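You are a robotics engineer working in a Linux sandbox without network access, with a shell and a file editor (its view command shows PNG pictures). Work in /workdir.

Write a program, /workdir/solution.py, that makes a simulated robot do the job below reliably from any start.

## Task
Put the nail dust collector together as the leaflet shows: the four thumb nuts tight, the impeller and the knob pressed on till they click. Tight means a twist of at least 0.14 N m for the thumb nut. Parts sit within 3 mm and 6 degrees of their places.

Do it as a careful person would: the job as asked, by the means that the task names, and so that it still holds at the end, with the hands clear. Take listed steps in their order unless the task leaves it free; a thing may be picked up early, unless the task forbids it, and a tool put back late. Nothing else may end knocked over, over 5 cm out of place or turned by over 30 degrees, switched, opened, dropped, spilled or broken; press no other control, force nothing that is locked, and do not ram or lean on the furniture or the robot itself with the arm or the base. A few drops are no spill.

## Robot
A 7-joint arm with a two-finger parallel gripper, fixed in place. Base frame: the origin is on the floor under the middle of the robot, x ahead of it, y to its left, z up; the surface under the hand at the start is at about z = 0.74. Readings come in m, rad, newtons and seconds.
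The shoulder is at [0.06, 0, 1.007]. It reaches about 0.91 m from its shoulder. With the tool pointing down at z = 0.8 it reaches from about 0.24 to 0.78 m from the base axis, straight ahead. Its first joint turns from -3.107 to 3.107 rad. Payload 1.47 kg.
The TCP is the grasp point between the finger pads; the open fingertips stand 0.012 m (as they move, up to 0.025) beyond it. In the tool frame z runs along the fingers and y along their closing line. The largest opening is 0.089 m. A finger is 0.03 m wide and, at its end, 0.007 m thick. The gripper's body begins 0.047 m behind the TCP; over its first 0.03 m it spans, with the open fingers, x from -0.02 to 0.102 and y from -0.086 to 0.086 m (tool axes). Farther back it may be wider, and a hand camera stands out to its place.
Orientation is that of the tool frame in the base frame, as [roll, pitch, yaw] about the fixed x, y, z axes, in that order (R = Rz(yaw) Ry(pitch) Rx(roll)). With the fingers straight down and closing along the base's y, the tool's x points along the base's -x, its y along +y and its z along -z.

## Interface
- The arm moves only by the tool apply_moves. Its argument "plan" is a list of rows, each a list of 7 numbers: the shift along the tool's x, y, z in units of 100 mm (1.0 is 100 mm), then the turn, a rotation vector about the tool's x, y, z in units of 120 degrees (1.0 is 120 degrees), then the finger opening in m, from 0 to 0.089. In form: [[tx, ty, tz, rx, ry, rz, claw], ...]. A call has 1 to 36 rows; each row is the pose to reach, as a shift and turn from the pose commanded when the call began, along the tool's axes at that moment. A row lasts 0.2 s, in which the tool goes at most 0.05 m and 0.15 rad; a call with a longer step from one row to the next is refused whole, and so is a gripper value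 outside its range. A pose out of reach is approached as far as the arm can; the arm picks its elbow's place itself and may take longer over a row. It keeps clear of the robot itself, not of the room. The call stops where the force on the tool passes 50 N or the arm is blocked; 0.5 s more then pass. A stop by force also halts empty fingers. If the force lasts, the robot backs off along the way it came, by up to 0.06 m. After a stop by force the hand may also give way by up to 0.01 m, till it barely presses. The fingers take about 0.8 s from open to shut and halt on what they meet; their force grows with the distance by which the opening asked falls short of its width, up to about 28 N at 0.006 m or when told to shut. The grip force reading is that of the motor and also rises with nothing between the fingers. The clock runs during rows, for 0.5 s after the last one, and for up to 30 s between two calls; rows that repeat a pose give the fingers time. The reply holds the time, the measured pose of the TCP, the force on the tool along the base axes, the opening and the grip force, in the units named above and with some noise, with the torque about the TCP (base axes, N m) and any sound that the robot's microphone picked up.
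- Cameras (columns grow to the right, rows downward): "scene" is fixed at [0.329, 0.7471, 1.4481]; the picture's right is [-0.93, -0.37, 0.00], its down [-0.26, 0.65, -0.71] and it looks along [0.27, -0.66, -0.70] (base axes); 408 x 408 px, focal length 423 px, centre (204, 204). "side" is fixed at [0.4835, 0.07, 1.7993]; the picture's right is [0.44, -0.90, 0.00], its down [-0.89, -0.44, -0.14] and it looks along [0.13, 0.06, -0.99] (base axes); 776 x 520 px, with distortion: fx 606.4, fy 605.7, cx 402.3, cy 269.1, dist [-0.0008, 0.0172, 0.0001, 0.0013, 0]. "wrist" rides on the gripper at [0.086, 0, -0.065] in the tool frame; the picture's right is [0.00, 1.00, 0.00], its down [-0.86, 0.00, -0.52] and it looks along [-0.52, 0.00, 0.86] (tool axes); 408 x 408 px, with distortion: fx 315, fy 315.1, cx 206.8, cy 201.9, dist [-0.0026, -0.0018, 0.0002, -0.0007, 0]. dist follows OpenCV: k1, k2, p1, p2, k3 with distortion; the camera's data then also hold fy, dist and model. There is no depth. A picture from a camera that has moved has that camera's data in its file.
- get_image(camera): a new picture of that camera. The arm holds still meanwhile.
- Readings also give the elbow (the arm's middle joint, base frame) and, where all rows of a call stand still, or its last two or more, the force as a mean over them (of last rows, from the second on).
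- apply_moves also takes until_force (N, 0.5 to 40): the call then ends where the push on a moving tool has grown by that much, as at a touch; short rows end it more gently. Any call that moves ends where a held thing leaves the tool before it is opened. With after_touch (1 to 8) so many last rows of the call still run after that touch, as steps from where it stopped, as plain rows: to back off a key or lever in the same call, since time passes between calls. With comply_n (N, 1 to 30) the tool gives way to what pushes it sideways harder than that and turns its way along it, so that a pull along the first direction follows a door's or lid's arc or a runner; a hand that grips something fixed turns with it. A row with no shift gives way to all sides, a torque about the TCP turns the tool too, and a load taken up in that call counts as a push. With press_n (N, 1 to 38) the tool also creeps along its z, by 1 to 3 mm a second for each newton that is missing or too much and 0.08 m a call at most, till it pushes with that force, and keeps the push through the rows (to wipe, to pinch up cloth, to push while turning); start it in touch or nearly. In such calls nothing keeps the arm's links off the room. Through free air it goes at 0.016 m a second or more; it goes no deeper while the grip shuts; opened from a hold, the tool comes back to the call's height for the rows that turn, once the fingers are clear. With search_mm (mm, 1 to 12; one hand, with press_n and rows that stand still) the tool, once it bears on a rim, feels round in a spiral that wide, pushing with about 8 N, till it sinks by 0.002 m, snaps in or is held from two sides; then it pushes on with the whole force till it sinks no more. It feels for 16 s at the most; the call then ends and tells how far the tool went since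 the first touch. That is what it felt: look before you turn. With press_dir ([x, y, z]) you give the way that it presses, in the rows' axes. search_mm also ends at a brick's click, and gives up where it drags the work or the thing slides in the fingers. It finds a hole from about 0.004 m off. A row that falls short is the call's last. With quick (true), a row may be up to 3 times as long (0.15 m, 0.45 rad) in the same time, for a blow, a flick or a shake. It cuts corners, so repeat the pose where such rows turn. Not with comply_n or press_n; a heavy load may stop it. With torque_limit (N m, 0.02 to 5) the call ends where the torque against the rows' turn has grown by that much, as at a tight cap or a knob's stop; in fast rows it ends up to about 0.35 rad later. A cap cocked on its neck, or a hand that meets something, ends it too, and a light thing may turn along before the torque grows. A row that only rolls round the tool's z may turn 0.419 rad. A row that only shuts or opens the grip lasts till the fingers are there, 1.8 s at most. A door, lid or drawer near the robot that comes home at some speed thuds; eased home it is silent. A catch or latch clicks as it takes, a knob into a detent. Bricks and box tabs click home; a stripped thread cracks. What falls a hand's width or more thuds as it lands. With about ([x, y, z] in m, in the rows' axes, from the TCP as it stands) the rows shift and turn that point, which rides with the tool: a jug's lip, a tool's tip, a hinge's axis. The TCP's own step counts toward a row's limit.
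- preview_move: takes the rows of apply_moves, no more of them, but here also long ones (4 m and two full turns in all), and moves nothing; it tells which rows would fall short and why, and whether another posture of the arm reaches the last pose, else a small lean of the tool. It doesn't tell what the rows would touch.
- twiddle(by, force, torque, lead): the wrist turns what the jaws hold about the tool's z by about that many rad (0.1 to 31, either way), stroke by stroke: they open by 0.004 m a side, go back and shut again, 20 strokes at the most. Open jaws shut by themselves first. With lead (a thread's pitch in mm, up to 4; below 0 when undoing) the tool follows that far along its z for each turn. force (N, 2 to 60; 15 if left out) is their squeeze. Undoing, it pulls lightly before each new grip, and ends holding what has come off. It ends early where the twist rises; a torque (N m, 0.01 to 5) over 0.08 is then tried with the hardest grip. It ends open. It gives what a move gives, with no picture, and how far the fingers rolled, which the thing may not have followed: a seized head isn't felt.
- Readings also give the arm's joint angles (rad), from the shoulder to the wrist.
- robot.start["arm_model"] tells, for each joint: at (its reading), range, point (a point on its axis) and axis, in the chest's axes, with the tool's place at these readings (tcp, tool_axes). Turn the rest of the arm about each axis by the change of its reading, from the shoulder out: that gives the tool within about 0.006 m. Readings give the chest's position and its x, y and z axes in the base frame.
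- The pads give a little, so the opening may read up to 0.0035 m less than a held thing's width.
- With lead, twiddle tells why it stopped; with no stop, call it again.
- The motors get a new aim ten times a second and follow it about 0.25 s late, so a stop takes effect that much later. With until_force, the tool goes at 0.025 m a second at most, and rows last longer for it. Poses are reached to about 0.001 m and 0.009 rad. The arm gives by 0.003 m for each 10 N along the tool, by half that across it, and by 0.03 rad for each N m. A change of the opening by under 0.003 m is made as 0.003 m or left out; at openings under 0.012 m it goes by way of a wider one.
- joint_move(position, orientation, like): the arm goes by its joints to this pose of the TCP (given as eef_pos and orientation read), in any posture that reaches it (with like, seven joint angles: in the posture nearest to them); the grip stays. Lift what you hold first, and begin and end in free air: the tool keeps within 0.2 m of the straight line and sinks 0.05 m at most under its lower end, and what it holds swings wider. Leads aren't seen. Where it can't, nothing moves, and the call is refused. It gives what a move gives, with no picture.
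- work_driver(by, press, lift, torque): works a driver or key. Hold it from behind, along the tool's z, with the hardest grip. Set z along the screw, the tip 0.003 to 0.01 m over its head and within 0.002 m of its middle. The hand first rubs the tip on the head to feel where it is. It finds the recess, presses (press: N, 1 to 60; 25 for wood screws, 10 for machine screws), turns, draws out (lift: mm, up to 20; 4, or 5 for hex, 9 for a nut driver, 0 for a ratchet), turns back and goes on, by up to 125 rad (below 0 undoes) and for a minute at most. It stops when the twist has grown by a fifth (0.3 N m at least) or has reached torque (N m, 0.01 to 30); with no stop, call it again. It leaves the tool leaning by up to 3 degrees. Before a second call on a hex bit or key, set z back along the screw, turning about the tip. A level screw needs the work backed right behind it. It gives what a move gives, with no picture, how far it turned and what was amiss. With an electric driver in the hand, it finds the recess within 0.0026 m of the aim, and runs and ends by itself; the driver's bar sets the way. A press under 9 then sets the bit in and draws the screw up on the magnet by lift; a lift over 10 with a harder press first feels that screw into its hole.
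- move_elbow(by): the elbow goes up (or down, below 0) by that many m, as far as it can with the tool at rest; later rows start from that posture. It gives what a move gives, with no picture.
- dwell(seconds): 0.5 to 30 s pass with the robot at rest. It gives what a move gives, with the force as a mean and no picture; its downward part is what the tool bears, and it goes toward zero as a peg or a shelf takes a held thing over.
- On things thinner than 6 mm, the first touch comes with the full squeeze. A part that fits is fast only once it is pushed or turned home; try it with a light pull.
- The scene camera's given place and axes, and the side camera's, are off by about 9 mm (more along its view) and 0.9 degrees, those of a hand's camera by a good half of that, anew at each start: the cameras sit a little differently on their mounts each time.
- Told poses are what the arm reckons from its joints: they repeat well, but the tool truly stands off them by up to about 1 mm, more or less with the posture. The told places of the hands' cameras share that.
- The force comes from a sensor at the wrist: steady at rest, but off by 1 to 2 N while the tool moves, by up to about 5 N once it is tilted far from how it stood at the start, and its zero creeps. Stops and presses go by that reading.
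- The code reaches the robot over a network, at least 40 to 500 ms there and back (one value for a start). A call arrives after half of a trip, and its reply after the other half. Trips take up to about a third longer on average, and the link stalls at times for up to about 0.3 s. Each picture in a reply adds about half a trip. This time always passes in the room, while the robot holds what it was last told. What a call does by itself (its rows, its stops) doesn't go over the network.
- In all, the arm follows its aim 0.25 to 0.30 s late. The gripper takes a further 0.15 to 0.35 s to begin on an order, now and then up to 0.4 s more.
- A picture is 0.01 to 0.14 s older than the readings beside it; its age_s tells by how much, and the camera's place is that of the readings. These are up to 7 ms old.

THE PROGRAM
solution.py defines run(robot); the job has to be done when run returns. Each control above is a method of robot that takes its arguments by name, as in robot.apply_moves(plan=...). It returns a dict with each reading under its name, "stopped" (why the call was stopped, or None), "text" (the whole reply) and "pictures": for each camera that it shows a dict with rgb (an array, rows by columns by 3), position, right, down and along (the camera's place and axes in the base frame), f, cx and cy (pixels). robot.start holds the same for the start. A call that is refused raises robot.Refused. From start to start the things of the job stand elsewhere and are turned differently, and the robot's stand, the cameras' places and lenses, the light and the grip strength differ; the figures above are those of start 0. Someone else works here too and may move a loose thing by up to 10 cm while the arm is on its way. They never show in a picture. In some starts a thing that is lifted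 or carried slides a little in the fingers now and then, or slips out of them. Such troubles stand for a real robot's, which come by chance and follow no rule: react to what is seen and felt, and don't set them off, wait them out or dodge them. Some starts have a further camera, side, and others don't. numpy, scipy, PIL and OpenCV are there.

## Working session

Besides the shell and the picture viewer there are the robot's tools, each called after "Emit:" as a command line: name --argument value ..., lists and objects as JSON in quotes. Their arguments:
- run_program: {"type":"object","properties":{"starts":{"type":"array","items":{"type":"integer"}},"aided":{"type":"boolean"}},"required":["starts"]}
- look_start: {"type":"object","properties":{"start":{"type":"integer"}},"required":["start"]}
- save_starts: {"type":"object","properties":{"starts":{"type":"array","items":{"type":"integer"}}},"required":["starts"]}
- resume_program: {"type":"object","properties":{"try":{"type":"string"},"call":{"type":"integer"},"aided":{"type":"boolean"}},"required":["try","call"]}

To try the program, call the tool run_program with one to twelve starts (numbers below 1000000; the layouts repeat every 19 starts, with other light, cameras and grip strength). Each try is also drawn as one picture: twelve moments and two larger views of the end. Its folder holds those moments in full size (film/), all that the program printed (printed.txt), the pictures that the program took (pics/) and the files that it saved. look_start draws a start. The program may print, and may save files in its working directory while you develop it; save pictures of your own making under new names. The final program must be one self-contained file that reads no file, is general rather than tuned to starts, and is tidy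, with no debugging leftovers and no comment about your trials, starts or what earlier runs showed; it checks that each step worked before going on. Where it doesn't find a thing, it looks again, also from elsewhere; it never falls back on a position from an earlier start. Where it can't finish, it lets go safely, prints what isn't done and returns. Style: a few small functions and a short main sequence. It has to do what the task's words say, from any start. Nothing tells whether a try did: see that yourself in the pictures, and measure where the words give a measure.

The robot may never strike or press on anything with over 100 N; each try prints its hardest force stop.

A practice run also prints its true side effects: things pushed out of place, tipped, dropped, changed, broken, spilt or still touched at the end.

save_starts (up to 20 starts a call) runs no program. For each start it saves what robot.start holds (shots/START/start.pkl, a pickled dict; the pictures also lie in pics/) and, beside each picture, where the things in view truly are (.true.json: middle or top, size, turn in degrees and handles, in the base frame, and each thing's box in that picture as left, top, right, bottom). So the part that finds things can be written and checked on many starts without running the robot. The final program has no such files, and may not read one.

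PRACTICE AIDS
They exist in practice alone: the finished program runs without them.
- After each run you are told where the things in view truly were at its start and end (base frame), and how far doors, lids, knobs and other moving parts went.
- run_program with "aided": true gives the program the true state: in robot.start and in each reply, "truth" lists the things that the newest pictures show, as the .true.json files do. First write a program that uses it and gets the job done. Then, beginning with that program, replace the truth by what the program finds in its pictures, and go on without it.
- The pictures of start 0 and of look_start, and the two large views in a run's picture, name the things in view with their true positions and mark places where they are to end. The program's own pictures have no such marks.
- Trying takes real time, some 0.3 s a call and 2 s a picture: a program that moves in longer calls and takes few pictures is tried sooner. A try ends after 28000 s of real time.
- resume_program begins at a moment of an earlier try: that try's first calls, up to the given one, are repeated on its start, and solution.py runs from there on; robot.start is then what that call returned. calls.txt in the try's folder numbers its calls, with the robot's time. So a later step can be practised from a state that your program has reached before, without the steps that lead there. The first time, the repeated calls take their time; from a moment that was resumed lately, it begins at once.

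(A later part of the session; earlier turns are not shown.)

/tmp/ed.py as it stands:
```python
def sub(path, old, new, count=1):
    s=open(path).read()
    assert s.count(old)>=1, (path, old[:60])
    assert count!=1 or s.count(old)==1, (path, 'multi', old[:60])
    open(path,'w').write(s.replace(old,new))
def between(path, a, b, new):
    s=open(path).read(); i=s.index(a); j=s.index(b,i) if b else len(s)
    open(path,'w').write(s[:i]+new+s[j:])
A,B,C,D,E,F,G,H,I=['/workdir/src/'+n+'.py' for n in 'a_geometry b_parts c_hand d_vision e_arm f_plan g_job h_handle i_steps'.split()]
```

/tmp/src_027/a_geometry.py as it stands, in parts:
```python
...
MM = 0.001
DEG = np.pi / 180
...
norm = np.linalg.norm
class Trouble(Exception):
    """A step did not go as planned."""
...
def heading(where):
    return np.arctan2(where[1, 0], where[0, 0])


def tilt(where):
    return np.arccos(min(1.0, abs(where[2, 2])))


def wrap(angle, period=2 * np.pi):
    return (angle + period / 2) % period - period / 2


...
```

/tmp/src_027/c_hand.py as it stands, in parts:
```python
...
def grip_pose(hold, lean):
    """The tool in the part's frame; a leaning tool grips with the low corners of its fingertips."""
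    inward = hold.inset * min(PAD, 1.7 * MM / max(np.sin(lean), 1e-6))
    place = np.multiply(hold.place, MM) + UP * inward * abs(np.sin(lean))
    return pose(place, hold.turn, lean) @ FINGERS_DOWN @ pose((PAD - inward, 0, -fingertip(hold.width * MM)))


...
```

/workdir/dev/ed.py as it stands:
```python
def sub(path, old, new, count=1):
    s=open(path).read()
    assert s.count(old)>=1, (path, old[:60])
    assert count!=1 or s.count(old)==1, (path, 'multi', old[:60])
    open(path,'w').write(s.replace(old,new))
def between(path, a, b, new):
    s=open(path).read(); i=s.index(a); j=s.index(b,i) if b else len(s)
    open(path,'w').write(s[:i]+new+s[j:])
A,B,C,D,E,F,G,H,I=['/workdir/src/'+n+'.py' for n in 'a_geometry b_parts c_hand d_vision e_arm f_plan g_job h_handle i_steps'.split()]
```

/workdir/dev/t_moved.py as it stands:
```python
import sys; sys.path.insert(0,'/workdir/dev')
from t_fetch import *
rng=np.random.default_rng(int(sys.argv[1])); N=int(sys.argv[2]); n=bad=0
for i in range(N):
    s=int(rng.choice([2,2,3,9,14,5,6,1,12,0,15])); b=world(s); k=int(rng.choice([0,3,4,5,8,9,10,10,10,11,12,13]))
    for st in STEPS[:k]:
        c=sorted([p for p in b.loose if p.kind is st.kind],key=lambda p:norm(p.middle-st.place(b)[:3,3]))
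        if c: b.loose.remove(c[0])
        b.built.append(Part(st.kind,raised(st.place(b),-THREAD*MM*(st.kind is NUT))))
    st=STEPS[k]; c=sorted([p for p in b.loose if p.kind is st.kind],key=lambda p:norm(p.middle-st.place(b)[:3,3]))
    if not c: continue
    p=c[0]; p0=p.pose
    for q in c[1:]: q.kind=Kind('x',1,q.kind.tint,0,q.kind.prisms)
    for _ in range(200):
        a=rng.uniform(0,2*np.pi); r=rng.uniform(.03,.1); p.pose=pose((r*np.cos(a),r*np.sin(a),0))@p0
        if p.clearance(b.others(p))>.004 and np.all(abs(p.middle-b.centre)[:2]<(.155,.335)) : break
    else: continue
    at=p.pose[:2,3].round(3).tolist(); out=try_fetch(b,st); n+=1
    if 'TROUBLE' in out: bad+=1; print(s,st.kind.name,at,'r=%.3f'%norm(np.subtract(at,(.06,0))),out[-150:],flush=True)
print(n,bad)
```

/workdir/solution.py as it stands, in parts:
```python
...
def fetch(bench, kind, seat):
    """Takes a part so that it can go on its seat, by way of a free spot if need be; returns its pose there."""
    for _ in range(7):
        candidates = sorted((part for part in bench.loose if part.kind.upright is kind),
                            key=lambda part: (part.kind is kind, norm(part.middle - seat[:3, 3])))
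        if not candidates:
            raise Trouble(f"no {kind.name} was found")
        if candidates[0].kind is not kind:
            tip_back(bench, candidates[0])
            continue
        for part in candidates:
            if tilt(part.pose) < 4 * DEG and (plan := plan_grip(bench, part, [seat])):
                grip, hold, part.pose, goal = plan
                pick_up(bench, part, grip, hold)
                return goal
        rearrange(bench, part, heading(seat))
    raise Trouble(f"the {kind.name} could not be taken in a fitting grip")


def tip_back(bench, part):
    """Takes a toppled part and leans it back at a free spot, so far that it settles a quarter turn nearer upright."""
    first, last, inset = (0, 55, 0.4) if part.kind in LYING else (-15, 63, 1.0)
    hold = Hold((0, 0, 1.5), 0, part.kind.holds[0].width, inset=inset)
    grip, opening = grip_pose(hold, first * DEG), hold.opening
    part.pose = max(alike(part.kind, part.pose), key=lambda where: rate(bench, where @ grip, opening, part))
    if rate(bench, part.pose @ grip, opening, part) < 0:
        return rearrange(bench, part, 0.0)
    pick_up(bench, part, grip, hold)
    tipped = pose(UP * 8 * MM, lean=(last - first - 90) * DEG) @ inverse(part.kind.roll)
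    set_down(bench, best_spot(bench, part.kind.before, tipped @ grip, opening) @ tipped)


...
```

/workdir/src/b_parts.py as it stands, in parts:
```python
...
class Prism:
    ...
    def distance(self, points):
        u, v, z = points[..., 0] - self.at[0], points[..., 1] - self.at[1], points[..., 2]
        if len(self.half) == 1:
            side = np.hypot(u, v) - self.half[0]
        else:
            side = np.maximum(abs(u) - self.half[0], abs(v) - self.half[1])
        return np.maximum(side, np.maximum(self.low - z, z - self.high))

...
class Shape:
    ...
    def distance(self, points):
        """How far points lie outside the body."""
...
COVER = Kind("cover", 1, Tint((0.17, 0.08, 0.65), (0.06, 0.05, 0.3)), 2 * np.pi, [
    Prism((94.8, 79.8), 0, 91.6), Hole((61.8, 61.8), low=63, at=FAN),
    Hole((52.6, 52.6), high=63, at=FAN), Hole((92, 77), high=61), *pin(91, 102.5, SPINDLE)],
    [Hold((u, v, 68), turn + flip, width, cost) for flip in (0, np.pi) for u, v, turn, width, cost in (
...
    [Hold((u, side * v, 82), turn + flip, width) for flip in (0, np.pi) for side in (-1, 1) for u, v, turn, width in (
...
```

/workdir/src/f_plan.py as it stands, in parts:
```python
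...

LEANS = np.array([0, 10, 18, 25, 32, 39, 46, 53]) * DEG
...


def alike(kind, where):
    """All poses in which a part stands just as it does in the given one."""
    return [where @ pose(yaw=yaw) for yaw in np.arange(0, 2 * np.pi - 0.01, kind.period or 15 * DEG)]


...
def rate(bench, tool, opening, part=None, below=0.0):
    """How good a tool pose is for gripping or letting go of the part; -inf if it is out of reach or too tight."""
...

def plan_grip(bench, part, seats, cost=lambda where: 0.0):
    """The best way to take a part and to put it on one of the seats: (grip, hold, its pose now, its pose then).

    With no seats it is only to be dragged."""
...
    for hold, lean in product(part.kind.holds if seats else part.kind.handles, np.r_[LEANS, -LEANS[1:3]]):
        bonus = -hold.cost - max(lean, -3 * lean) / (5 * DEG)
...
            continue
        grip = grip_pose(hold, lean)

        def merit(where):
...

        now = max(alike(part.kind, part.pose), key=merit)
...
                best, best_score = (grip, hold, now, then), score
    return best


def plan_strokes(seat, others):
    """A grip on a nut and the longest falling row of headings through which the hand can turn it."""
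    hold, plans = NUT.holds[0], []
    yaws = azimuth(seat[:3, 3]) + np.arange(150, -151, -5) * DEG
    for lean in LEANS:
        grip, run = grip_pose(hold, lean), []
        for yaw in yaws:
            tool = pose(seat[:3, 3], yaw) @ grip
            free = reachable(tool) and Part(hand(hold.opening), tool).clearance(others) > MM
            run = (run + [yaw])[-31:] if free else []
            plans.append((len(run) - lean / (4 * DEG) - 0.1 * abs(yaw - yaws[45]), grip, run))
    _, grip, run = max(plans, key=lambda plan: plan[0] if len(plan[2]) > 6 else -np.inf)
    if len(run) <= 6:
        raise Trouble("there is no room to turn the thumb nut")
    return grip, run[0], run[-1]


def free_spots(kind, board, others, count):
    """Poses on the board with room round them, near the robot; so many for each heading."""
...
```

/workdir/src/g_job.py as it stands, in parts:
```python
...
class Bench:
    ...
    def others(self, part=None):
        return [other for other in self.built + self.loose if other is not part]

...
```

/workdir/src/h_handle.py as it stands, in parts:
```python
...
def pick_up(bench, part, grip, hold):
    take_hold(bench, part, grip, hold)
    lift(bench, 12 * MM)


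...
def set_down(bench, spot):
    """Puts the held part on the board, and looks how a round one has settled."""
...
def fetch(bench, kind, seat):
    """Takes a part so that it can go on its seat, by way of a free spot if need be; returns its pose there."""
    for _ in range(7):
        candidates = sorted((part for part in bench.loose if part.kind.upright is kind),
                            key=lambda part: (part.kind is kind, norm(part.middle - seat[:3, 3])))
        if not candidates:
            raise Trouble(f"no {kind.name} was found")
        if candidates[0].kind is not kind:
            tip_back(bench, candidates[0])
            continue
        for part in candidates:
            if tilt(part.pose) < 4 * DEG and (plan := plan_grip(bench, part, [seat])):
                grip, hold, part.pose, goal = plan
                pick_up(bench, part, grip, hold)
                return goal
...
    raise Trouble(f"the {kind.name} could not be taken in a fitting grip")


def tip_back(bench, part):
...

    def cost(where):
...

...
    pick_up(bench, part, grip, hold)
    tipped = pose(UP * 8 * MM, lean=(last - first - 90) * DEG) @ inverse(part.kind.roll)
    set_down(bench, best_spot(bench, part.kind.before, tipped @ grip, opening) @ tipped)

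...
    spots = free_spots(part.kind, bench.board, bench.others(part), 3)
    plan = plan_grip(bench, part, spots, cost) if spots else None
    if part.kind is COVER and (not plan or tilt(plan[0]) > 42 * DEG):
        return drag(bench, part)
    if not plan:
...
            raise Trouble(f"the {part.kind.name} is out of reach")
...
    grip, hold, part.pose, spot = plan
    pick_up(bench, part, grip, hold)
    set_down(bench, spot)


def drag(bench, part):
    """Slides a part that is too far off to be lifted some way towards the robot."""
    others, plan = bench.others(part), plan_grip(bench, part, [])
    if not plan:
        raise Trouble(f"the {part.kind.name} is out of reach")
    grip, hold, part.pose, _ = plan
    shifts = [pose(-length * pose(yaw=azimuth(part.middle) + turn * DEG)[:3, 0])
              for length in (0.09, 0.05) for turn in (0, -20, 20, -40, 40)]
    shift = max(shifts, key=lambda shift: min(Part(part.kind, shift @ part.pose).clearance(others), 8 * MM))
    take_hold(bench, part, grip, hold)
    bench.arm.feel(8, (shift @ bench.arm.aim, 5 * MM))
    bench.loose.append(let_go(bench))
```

```bash
cd /workdir; cat > /tmp/e4.py <<'EOF'
exec(open('/workdir/dev/ed.py').read())
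between(F,'def plan_grip(','def plan_strokes(','''def plan_grip(bench, part, seats, cost=lambda where: 0.0):
    """The best way to take a part and to put it on one of the seats: (grip, hold, its pose now, its pose then).

    With no seats it is only to be dragged."""
    goals, best, best_score = [(where, cost(where)) for seat in seats for where in alike(part.kind, seat)], None, -np.inf
    for hold, lean in product(part.kind.holds if seats else part.kind.handles, np.r_[LEANS, -LEANS[1:3]]):
        bonus = -hold.cost - max(lean, -3 * lean) / (5 * DEG)
        if bonus + 2 * TOP_RATE < best_score:
            continue
        grip = grip_pose(hold, lean)

        def merit(where):
            return rate(bench, where @ grip, hold.opening, part, grip[2, 3] + part.kind.sag if seats else 0.0)

        now = max(alike(part.kind, part.pose), key=merit)
        if bonus + merit(now) + TOP_RATE > best_score:
            then, price = max(goals or [(now, 0.0)], key=lambda goal: merit(goal[0]) - goal[1])
            if (score := merit(now) + merit(then) - price + bonus) > best_score:
                best, best_score = (grip, hold, now, then), score
    return best


''')
sub(F,'''LEANS = np.array([0, 10, 18, 25, 32, 39, 46, 53]) * DEG
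''','''LEANS = np.array([0, 10, 18, 25, 32, 39, 46, 53]) * DEG
TOP_RATE = 12
''')
sub(H,'''        rearrange(bench, part, heading(seat))
''','''        rearrange(bench, part, lambda where: 12 * abs(wrap(heading(where) - heading(seat), kind.period or 0.01)))
''')
sub(H,'''    part.pose = max(alike(part.kind, part.pose), key=lambda where: rate(bench, where @ grip, opening, part))
    if rate(bench, part.pose @ grip, opening, part) < 0:
        return rearrange(bench, part, 0.0)
''','''
    def cost(where):
        return TOP_RATE - rate(bench, where @ grip, opening, part)

    part.pose = min(alike(part.kind, part.pose), key=cost)
    if cost(part.pose) > TOP_RATE:
        return rearrange(bench, part, cost)
''')
between(H,'def rearrange(','def drag(','''def rearrange(bench, part, cost=lambda where: 0.0):
    """Moves a part to the free spot near the robot that costs least, or first a larger one that is in the way."""
    spots = free_spots(part.kind, bench.board, bench.others(part), 3)
    plan = plan_grip(bench, part, spots, cost) if spots else None
    if part.kind is COVER and (not plan or tilt(plan[0]) > 42 * DEG):
        return drag(bench, part)
    if not plan:
        larger = [other for other in bench.loose if other.kind.radius > 2 * part.kind.radius]
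        if not (near := [other for other in larger if other.distance(part.middle) < 50 * MM]):
            raise Trouble(f"the {part.kind.name} is out of reach")
        return rearrange(bench, max(near, key=lambda other: other.kind.height),
                         lambda where: -50 * min(norm(where[:3, 3] - part.middle) - 0.25, 0))
    grip, hold, part.pose, spot = plan
    pick_up(bench, part, grip, hold)
    set_down(bench, spot)


''')
EOF
python /tmp/e4.py; (timeout 560 python dev/t_roll.py 1 120 5 43 55 76 111 > /tmp/m1.txt 2>/tmp/e1.txt & timeout 560 python dev/t_roll.py 2 130 38 58 66 85 92 129 > /tmp/m2.txt 2>/tmp/e2.txt; wait); grep -v "^\.\." /tmp/e1.txt /tmp/e2.txt | head; cat /tmp/m1.txt /tmp/m2.txt | cut -c1-200 | head -50
```

```text
5 L 10 thumb nut_L [0.58, 0.079] r=0.526 base True 2.4 0.377] y90 rate11.5 | put [0.487, 0.368] y-45 | pick thumb nut h0 lean0 at[0.487, 0.368] y75 rate11.6 | OK 12s
43 L 1 sleeve_L [0.505, 0.118] r=0.460 grille False 0.7 .588, 0.137] y30 rate11.7 | put [0.495, 0.37] y-45 | pick sleeve h0 lean0 at[0.495, 0.37] y45 rate11.8 | OK 3s
55 L 17 sleeve [0.79, 0.283] r=0.783 cover False 2.0 , 0.387] y-90 rate11.4 | put [0.708, -0.093] y180 | pick sleeve h0 lean25 at[0.79, 0.283] y3 rate11.3 | OK 11s
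76 L 15 thumb nut_L [0.734, 0.339] r=0.754 cover False 0.5  0.387] y90 rate11.4 | put [0.728, 0.387] y90 | TROUBLE the thumb nut could not be taken in a fitting grip 59s
111 L 10 thumb nut_L [0.75, 0.207] r=0.720 base True 0.8 0.357] y-30 rate11.2 | put [0.487, 0.368] y-45 | pick thumb nut h0 lean0 at[0.487, 0.368] y75 rate11.6 | OK 6s
5 1
38 L 12 thumb nut_L [0.529, 0.081] r=0.476 base True 1.1 0.397] y120 rate11.3 | put [0.497, 0.348] y-45 | pick thumb nut h0 lean0 at[0.497, 0.348] y75 rate11.6 | OK 8s
58 L 9 thumb nut_L [0.807, 0.374] r=0.835 cover False 0.8  0.487] y90 rate11.3 | put [0.708, 0.487] y90 | TROUBLE the thumb nut could not be taken in a fitting grip 66s
66 L 12 thumb nut_L [0.541, -0.006] r=0.481 base True 0.5  0.397] y30 rate11.7 | put [0.497, 0.348] y-45 | pick thumb nut h0 lean0 at[0.497, 0.348] y75 rate11.6 | OK 4s
85 L 9 thumb nut_L [0.754, 0.375] r=0.789 cover False 10.0 0.287] y30 rate11.8 | put [0.611, 0.095] y-75 | pick thumb nut h0 lean0 at[0.611, 0.095] y150 rate9.7 | OK 22s
92 L 12 thumb nut_L [0.55, 0.204] r=0.531 base True 0.8 0.397] y120 rate11.3 | put [0.497, 0.348] y-45 | pick thumb nut h0 lean0 at[0.497, 0.348] y75 rate11.6 | OK 5s
129 L 10 thumb nut_L [0.59, 0.25] r=0.586 base True 20.0 0.337] y120 rate11.3 | put [0.487, 0.368] y-45 | pick thumb nut h0 lean0 at[0.487, 0.368] y75 rate11.6 | OK 3s
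6 1
```

```bash
cd /workdir; ls; ls dev src; wc -l src/*.py; cat dev/build.sh
```

```text
__pycache__
dev
pics
runs
shots
solution.py
src
start0
v
dev:
arm0.py
build.sh
c12.npy
cal0.py
crop.py
data.py
ed.py
ev.sh
fits.py
held.py
hooks.py
layouts.py
lg.sh
lib0.py
m1.py
m10.py
m11.py
m12.py
m13.py
m2.py
m3.py
m4.py
m5.py
m6.py
m7.py
m8.py
m9.py
moves.py
ortho.py
pl.py
plain_027.py
rims.py
rims2.py
sheet.py
slides.py
slips.py
t_board.py
t_cal.py
t_col.py
t_col2.py
t_detect.py
t_fetch.py
t_held.py
t_imp.py
t_insp.py
t_knob.py
t_mc.py
t_moved.py
t_off.py
t_plan.py
t_roll.py

src:
a_geometry.py
b_parts.py
c_hand.py
d_vision.py
e_arm.py
f_plan.py
g_job.py
h_handle.py
i_steps.py
   72 src/a_geometry.py
  215 src/b_parts.py
   73 src/c_hand.py
  331 src/d_vision.py
  138 src/e_arm.py
   97 src/f_plan.py
  167 src/g_job.py
  156 src/h_handle.py
  206 src/i_steps.py
 1455 total
#!/bin/bash
# build.sh            -> final solution.py
# build.sh MAIN [STATE.pkl] -> dev build with hooks (STATE embedded)
cd /workdir
if [ -z "$1" ]; then cat src/*.py > solution.py; else
cat src/*.py dev/hooks.py $1 > solution.py
if [ -n "$2" ]; then python -c "print('STATE = pickle.loads(%r)' % open('$2','rb').read())" >> solution.py; fi
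fi
python -m py_compile solution.py && wc -l solution.py
```

```bash
cd /workdir; diff -r /tmp/src_027 src | head -300
```

```text
diff -r /tmp/src_027/b_parts.py src/b_parts.py
73a74,78
>     @property
>     def sag(self):
>         """How far the body may dip when it slides or tilts in the fingers."""
>         return self.radius / 6
> 
195c200
<         (69.5, 0, np.pi / 2, 51, 0), (-87.5, 0, np.pi / 2, 15, 3), (0, 71, 0, 18, 1), (0, -71, 0, 18, 1))],
---
>         (69.5, 0, np.pi / 2, 51, 0), (-87.5, 0, np.pi / 2, 15, 3), (9, 71, 0, 18, 1), (9, -71, 0, 18, 1))],
diff -r /tmp/src_027/f_plan.py src/f_plan.py
5a6
> TOP_RATE = 12
38c39
<     best, best_score = None, -np.inf
---
>     goals, best, best_score = [(where, cost(where)) for seat in seats for where in alike(part.kind, seat)], None, -np.inf
41c42
<         if bonus + 24 < best_score:
---
>         if bonus + 2 * TOP_RATE < best_score:
46c47
<             return rate(bench, where @ grip, hold.opening, part, grip[2, 3] if seats else 0.0)
---
>             return rate(bench, where @ grip, hold.opening, part, grip[2, 3] + part.kind.sag if seats else 0.0)
49,52c50,52
<         if bonus + merit(now) + 12 > best_score:
<             then = max([where for seat in seats for where in alike(part.kind, seat)] or [now],
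<                        key=lambda where: merit(where) - cost(where))
<             if (score := merit(now) + merit(then) - cost(then) + bonus) > best_score:
---
>         if bonus + merit(now) + TOP_RATE > best_score:
>             then, price = max(goals or [(now, 0.0)], key=lambda goal: merit(goal[0]) - goal[1])
>             if (score := merit(now) + merit(then) - price + bonus) > best_score:
diff -r /tmp/src_027/g_job.py src/g_job.py
41c41,43
<         foot = apply(tool @ inverse(self.grip), self.held.kind.hull)[:, 2].min() if self.held else tool[2, 3]
---
>         if not self.held:
>             return overhead(tool, self.ceiling())
>         foot = apply(tool @ inverse(self.grip), self.held.kind.hull)[:, 2].min() - self.held.kind.sag
diff -r /tmp/src_027/h_handle.py src/h_handle.py
76c76
<     return max(spots, key=lambda spot: rate(bench, spot @ grip, opening, below=grip[2, 3]))
---
>     return max(spots, key=lambda spot: rate(bench, spot @ grip, opening, below=grip[2, 3] + kind.sag))
107c107
<         rearrange(bench, part, heading(seat))
---
>         rearrange(bench, part, lambda where: 12 * abs(wrap(heading(where) - heading(seat), kind.period or 0.01)))
116,118c116,122
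<     part.pose = max(alike(part.kind, part.pose), key=lambda where: rate(bench, where @ grip, opening, part))
<     if rate(bench, part.pose @ grip, opening, part) < 0:
<         return rearrange(bench, part, 0.0)
---
> 
>     def cost(where):
>         return TOP_RATE - rate(bench, where @ grip, opening, part)
> 
>     part.pose = min(alike(part.kind, part.pose), key=cost)
>     if cost(part.pose) > TOP_RATE:
>         return rearrange(bench, part, cost)
124,128c128,129
< def rearrange(bench, part, yaw):
<     """Moves a part to a free spot nearer the robot, turned as far as may be to the given heading."""
<     def cost(where):
<         return 12 * abs(wrap(heading(where) - yaw, part.kind.period or 0.01))
< 
---
> def rearrange(bench, part, cost=lambda where: 0.0):
>     """Moves a part to the free spot near the robot that costs least, or first a larger one that is in the way."""
134c135,139
<         raise Trouble(f"the {part.kind.name} is out of reach")
---
>         larger = [other for other in bench.loose if other.kind.radius > 2 * part.kind.radius]
>         if not (near := [other for other in larger if other.distance(part.middle) < 50 * MM]):
>             raise Trouble(f"the {part.kind.name} is out of reach")
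>         return rearrange(bench, max(near, key=lambda other: other.kind.height),
>                          lambda where: -50 * min(norm(where[:3, 3] - part.middle) - 0.25, 0))
diff -r /tmp/src_027/i_steps.py src/i_steps.py
182c182
< ATTEMPTS = 12
---
> ATTEMPTS = 9
```

```bash
cd /workdir; cat src/a_geometry.py src/b_parts.py src/c_hand.py
```

```text
"""Assembles the nail dust collector: sleeves, fan frame, thumb nuts, impeller, cover, filter, grille, knob."""
from copy import copy
from dataclasses import dataclass
from functools import lru_cache
from itertools import product

import cv2
import numpy as np
from scipy.optimize import least_squares
from scipy.spatial.transform import Rotation

MM = 0.001
DEG = np.pi / 180
UP = np.array([0.0, 0.0, 1.0])
FINGERS_DOWN = np.diag([1.0, -1.0, -1.0, 1.0])
inverse = np.linalg.inv
norm = np.linalg.norm


class Trouble(Exception):
    """A step did not go as planned."""


# ---------------------------------------------------------------- poses

def pose(xyz=(0, 0, 0), yaw=0.0, lean=0.0):
    """A 4 x 4 pose whose x axis has the given heading and is raised by lean."""
    result = np.eye(4)
    result[:3, :3] = Rotation.from_euler("ZY", [yaw, -lean]).as_matrix()
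    result[:3, 3] = xyz
    return result


def nudge(step):
    """The pose of a shift and a rotation vector."""
    result = pose(step[:3])
    result[:3, :3] = Rotation.from_rotvec(step[3:]).as_matrix()
    return result


def gap(start, end):
    """The shift and rotation vector from one pose to another, in the axes of the first."""
    between = inverse(start) @ end
    return np.r_[between[:3, 3], Rotation.from_matrix(between[:3, :3]).as_rotvec()]


def raised(where, height):
    return pose((0, 0, height)) @ where


def levelled(where, height):
    return pose((*where[:2, 3], height), heading(where))


def apply(where, points):
    return points @ where[:3, :3].T + where[:3, 3]


def heading(where):
    return np.arctan2(where[1, 0], where[0, 0])


def tilt(where):
    return np.arccos(min(1.0, abs(where[2, 2])))


def wrap(angle, period=2 * np.pi):
    return (angle + period / 2) % period - period / 2


def unit(vector):
    return vector / np.maximum(norm(vector, axis=-1, keepdims=True), 1e-9)


# ---------------------------------------------------------------- shapes

@dataclass
class Prism:
    """An upright cylinder (half is its radius) or box (half its two sides), in mm."""
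    half: tuple
    low: float = -np.inf
    high: float = np.inf
    at: tuple = (0, 0)

    def distance(self, points):
        u, v, z = points[..., 0] - self.at[0], points[..., 1] - self.at[1], points[..., 2]
        if len(self.half) == 1:
            side = np.hypot(u, v) - self.half[0]
        else:
            side = np.maximum(abs(u) - self.half[0], abs(v) - self.half[1])
        return np.maximum(side, np.maximum(self.low - z, z - self.high))

    def rims(self, face):
        """Points round both rims, and the way out at each; an open end has its rim at 0 or at face."""
        if len(self.half) == 1:
            angles = np.linspace(0, 2 * np.pi, int(12 + 2.4 * self.half[0]), endpoint=False)
            out = np.c_[np.cos(angles), np.sin(angles)]
            plan = out * self.half
        else:
            plan, out = [], []
            for axis, sign in product((0, 1), (-1, 1)):
                for along in np.linspace(-1, 1, int(self.half[1 - axis] / 3) + 2):
                    out.append(np.roll([sign, 0], axis))
                    plan.append(np.roll([sign, along], axis) * self.half)
        levels = np.nan_to_num([self.low, self.high], neginf=0, posinf=face)
        points = np.vstack([np.c_[np.add(plan, self.at), np.full(len(plan), z)] for z in levels])
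        return points, np.tile(np.c_[out, np.zeros(len(out))], (2, 1))


class Hole(Prism):
    """A prism that is cut out of those before it."""


class Bulk(Prism):
    """A prism that stands for something without plain edges."""


class Rounded(Prism):
    """A prism whose upper rim is plain only where it faces away from the camera."""


@dataclass
class Tint:
    """A colour and its spread: logarithms of red to green, of blue to green and of green, less the board's."""
    middle: tuple
    spread: tuple

    def likeness(self, tones):
        return np.exp(-0.5 * (((tones - np.float32(self.middle)) / np.float32(self.spread)) ** 2).sum(axis=-1))


class Shape:
    """A body of prisms, with points on its hull and on its sharp level edges."""

    def __init__(self, prisms):
        self.prisms, self.face = prisms, prisms[0].high * MM
        rims = [(type(prism), *prism.rims(prisms[0].high)) for prism in prisms]
        self.hull = np.vstack([points for sort, points, _ in rims if sort is not Hole]) * MM
        self.height, self.radius = self.hull[:, 2].max(), norm(self.hull[:, :2], axis=1).max()
        points, out, facing = map(np.vstack, zip(*((points, out, out * (sort is Rounded) * (points[:, 2:] > 0))
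                                                   for sort, points, out in rims if sort is not Bulk)))
        filled = sum(self.distance((points + 0.2 * (a * out + b * UP)) * MM) < 0 for a, b in product((-1, 1), (-1, 1)))
        sharp = filled % 2 == 1
        self.edges, self.tangents, self.facing = points[sharp] * MM, np.cross(UP, out[sharp]), facing[sharp]

    @property
    def sag(self):
        """How far the body may dip when it slides or tilts in the fingers."""
        return self.radius / 6

    def distance(self, points):
        """How far points lie outside the body."""
        points, result = points / MM, np.inf
        for prism in self.prisms:
            own = prism.distance(points)
            result = np.maximum(result, -own) if type(prism) is Hole else np.minimum(result, own)
        return result * MM


@dataclass
class Hold:
    """Where a part can be gripped: the fingers' lowest place (mm), their heading and the width between them.

    inset scales how far from the pads' edge the part is taken; play is how much wider the fingers open."""
    place: tuple
    turn: float
    width: float
    cost: float = 0.0
    inset: float = 1.0
    play: float = 9.0

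    @property
    def opening(self):
        return (self.width + self.play) * MM


def pinches(width, levels, turn=0.0):
    """Holds across a small part: low and central, or for tight places narrow, higher up and at the pads' edges."""
    askew = 4 * abs(np.sin(2 * turn))
    return [Hold((0, 0, levels[0]), turn, width, askew)] + [
        Hold((0, 0, level), turn, width, askew + 5 + 3 * rank + 4 * abs(inset - 1), inset, 4.5)
        for rank, level in enumerate(levels) for inset in (1.0, 0.5, 1.5, 0.15, 1.85)]


class Kind(Shape):
    """One kind of part, with its frame in its foot. It looks the same after a turn by period (0: any).

    It is lifted by its holds and may be dragged by its handles."""

    def __init__(self, name, count, tint, period, prisms, holds=(), handles=()):
        super().__init__(prisms)
        self.name, self.count, self.tint, self.period, self.upright = name, count, tint, period, self
        self.holds, self.handles = holds, [*holds, *handles]
        scatter = np.random.default_rng(0).normal(np.resize(self.edges, (2000, 3)), 2 * MM)
        self.core = scatter[self.distance(scatter) < -MM]


class Toppled(Kind):
    """A round part that has gone over towards x by a quarter turn from the way it stood before."""

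    def __init__(self, before, period):
        self.name, self.upright, self.before, self.period = before.name, before.upright, before, period
        self.height = np.ptp(before.hull[:, 0])
        self.roll = pose((-before.height / 2, 0, self.height / 2), lean=-np.pi / 2)
        self.hull, self.edges, self.core = (apply(self.roll, points) for points in (before.hull, before.edges, before.core))
        self.tangents, self.facing = before.tangents @ self.roll[:3, :3].T, before.facing
        self.radius, levels = norm(self.hull[:, :2], axis=1).max(), (1.8, 0.42 * self.height / MM)
        self.holds = self.handles = [hold for turn in np.arange(0, (period or 0.02) - 0.01, 22.5 * DEG) for hold in
                                     pinches(np.ptp(self.hull @ pose(yaw=turn)[:3, 1]) / MM, levels, turn)]

    def distance(self, points):
        return self.before.distance(apply(inverse(self.roll), points))


@dataclass(eq=False)
class Part:
    kind: Shape
    pose: np.ndarray

    @property
    def middle(self):
        return apply(self.pose, UP * self.kind.height / 2)

    @property
    def hull(self):
        return apply(self.pose, self.kind.hull)

    def distance(self, points):
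        return self.kind.distance(apply(inverse(self.pose), points))

    def clearance(self, others):
        """The narrowest gap to any of the others."""
        own = self.hull
        low, high = own.min(axis=0) - 20 * MM, own.max(axis=0) + 20 * MM
        near = [other for other in others if all((other.hull.max(axis=0) > low) & (other.hull.min(axis=0) < high))]
        return min([20 * MM] + [min(self.distance(other.hull).min(), other.distance(own).min()) for other in near])


# ---------------------------------------------------------------- the parts (x to the right, y to the back)

CORNERS = [(u * 41.25, v * 41.25) for u, v in ((-1, 1), (1, -1), (1, 1), (-1, -1))]
FAN, SPINDLE = (-18, 0), (70, -30)
BOARD_THICKNESS, BOARD_HALF = 8 * MM, (0.28, 0.5)
STUDS = [(FAN[0] + u, v) for u, v in CORNERS]
COPPER = Tint((0.42, 0.0, 0.1), (0.12, 0.08, 0.8))


def pin(low, high, at=(0, 0)):
    return [Bulk((2.7,), low, high - 1.5, at), Prism((1.8,), high - 3, high, at)]


BASE = Kind("base", 1, Tint((0.16, 0.14, 0.15), (0.06, 0.06, 0.35)), 2 * np.pi, [
    Prism((88.2, 73.2), 17, 20.2), Bulk((89.5, 74.5), 0, 18.5), Prism((91.2, 76.2), 12, 17.1),
    Prism((94.5, 79.5), 1.5, 11), Prism((15.7, 34.7), 21, 33.6, (66, 0)), *sum((pin(20, 68, at) for at in STUDS), [])])
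SLEEVE = Kind("sleeve", 4, Tint((-0.5, 0.6, -0.2), (0.25, 0.2, 0.8)), 0, [
    Prism((7.7,), 0, 12), Hole((3.3,))], pinches(16, (1.8, 7)))
FRAME = Kind("fan frame", 1, Tint((0.15, 0.12, -1.1), (0.1, 0.1, 0.5)), np.pi / 2, [
    Prism((46,), 0, 25), *(Prism((7.2,), 0, 25, at) for at in CORNERS),
    *(Bulk((5,), 0, 25, (0.84 * u, 0.84 * v)) for u, v in CORNERS), Hole((42.8,)),
    *(Hole((3.3,), at=at) for at in CORNERS), Bulk((43, 2), 0, 3), Bulk((2, 43), 0, 3), Bulk((16,), 0, 4),
    Prism((15.3,), 0, 7.5), *pin(7.5, 19)],
    [Hold((0, 0, 9), turn * DEG, 5) for turn in range(0, 90, 15)],
    [Hold((43.2, 0, 7), side * np.pi / 2, 6) for side in (-1, 1)])
NUT = Kind("thumb nut", 4, Tint((0.4, -0.9, 0.0), (0.2, 0.45, 1.0)), 0, [
    Prism((11.1,), 3.2, 12), Prism((7,), 0, 12), Hole((3.1,))], pinches(23, (2.2, 7)))
IMPELLER = Kind("impeller", 1, Tint((0.82, -0.28, -0.1), (0.17, 0.15, 0.8)), 0, [
    Bulk((40,), 0.5, 14), Rounded((16,), 0, 26)], [Hold((0, 0, 16.5), 0, 32)])
COVER = Kind("cover", 1, Tint((0.17, 0.08, 0.65), (0.06, 0.05, 0.3)), 2 * np.pi, [
    Prism((94.8, 79.8), 0, 91.6), Hole((61.8, 61.8), low=63, at=FAN),
    Hole((52.6, 52.6), high=63, at=FAN), Hole((92, 77), high=61), *pin(91, 102.5, SPINDLE)],
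    [Hold((u, v, 68), turn + flip, width, cost) for flip in (0, np.pi) for u, v, turn, width, cost in (
        (69.5, 0, np.pi / 2, 51, 0), (-87.5, 0, np.pi / 2, 15, 3), (9, 71, 0, 18, 1), (9, -71, 0, 18, 1))],
    [Hold((u, side * v, 82), turn + flip, width) for flip in (0, np.pi) for side in (-1, 1) for u, v, turn, width in (
        (69.5, 45, np.pi / 2, 51), (-87.5, 45, np.pi / 2, 15), (27, 71, 0, 18), (-63, 71, 0, 18))])
FILTER = Kind("filter", 1, Tint((-0.15, 0.3, -0.5), (0.15, 0.1, 0.6)), np.pi, [
    Prism((60.9, 60.9), 0.4, 19.7), *(Hole((27.1, 57.1), at=(u, 0)) for u in (-30.1, 30.1)), Bulk((58, 58), 0, 7)],
    [Hold((0, 0, 9), np.pi / 2, 6), *(Hold((30, 59, 9), flip, 4, 20) for flip in (0, np.pi))])
GRILLE = Kind("grille", 1, COPPER, np.pi, [
    Prism((60.7, 60.7), 3, 5.6), *(Hole((26.3, 55.3), at=(u, 0)) for u in (-29.1, 29.1)), Bulk((56, 56), 0, 5),
    *(Prism((56, 1.8), 4, 5.6, (0, v)) for v in (-24, 24)), Bulk((3, 16), 5, 20)], [Hold((0, 0, 7.6), np.pi / 2, 6)])
KNOB = Kind("knob", 1, COPPER, 0, [
    Prism((11.1,), 10, 16.8), Bulk((11.9,), 0, 15.5), Prism((11.9,), 0, 1), Hole((3.5,), high=9)], pinches(24, (3, 9)))
KINDS = [BASE, COVER, FILTER, GRILLE, FRAME, IMPELLER, SLEEVE, NUT, KNOB]
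LYING = [Toppled(SLEEVE, np.pi), Toppled(NUT, 2 * np.pi), Toppled(KNOB, 2 * np.pi)]
UPTURNED_NUT, UPTURNED_KNOB = (Toppled(kind, 0) for kind in LYING[1:])
TOPPLED = LYING + [UPTURNED_NUT, UPTURNED_KNOB]
SMALL = 20 * MM


# ---------------------------------------------------------------- the robot's build

SHOULDER = np.array([0.06, 0.0, 1.007])
UPPER_ARM, FOREARM = 0.2977, 0.3512
WIDE_OPEN = 0.089
PAD = 15 * MM
LENS, SIGHT = np.array([0.086, 0.0, -0.065]), np.array([-0.517, 0.0, 0.856])

# Points on the outline of an open fingertip as the hand camera sees it, and the way out at each (tool frame, mm).
OUTLINE = np.array([*((x, 44.5, 10.9, 0, -1, 0) for x in range(-10, 11, 4)),
                    *((16.2, y, 9.8, 1, 0, 1) for y in (48.0, 48.7, 49.4, 50.1)),
                    *((16.2, 51.4, z, 0, 1, 0) for z in (1, 3, 5, 7))])


def fingertip(opening):
    """How far the fingertips stand beyond the TCP."""
    return np.interp(opening, [0, 0.016, 0.03, 0.05, 0.07, 0.089], [24.2, 25.1, 24.9, 22.7, 18.8, 12.3]) * MM


def fingers(opening):
    """Boxes round both fingers and their knuckles, in the tool's frame."""
    tip = fingertip(opening) / MM
    return [Prism((wide, thick / 2), tip - back, tip - front, (0, side * (opening / MM + thick) / 2))
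            for side in (-1, 1) for wide, thick, front, back in ((15, 7, 0, 7.2), (15, 13.5, 7.2, 44), (18, 41, 44, 95))]


@lru_cache
def hand(opening):
    return Shape(fingers(opening) + [Prism((22, 55), -77, -47), Prism((37, 55), -150, -77),
                                     Prism((9, 20), -150, -95, (-46, 0)), Prism((28, 20), -105, -47, (88, 0))])


def grip_pose(hold, lean):
    """The tool in the part's frame; a leaning tool grips with the low corners of its fingertips."""
    inward = hold.inset * min(PAD, 1.7 * MM / max(np.sin(lean), 1e-6))
    place = np.multiply(hold.place, MM) + UP * inward * abs(np.sin(lean))
    return pose(place, hold.turn, lean) @ FINGERS_DOWN @ pose((PAD - inward, 0, -fingertip(hold.width * MM)))


def azimuth(point):
    return np.arctan2(point[1] - SHOULDER[1], point[0] - SHOULDER[0])


HOME = pose((0.45, 0.15, 1.03), azimuth((0.45, 0.15))) @ FINGERS_DOWN


def posture(tool):
    """Joint angles for a tool pose with the elbow up, and the reach that is left over."""
    along = tool[:3, 2]
    flange = tool[:3, 3] - 0.247 * along - SHOULDER
    forearm = unit(flange)
    for _ in range(8):
        outward = unit(forearm - (forearm @ along) * along)
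        wrist = flange - 0.076 * outward
        swing = np.arctan2(wrist[1], wrist[0])
        bend = np.arccos(np.clip((wrist @ wrist - UPPER_ARM ** 2 - FOREARM ** 2) / (2 * UPPER_ARM * FOREARM), -1, 1))
        lift = np.arctan2(norm(wrist[:2]), wrist[2]) - 0.1773
        lift -= np.arctan2(FOREARM * np.sin(bend), UPPER_ARM + FOREARM * np.cos(bend))
        forearm = pose(yaw=swing, lean=np.pi / 2 - lift - bend - 0.4)[:3, 0]
    across, hinge = pose(yaw=swing)[:3, 1], np.cross(forearm, along)
    joints = [swing, lift, 0.0, bend + 0.4,
              np.arctan2(np.cross(across, hinge) @ forearm, across @ hinge),
              np.arccos(np.clip(forearm @ along, -1, 1)),
              np.arctan2(np.cross(outward, tool[:3, 0]) @ along, outward @ tool[:3, 0])]
    return np.array(joints), UPPER_ARM + FOREARM - norm(wrist)


def reachable(tool, spare=8 * MM):
    """Whether the arm gets there well clear of its limits and of a stretched wrist."""
    joints, left = posture(tool)
    return left > spare and joints[3] < 2.72 and abs(joints[4]) < 1.9 and joints[5] > 0.3 and abs(joints[6]) < 2.7
```

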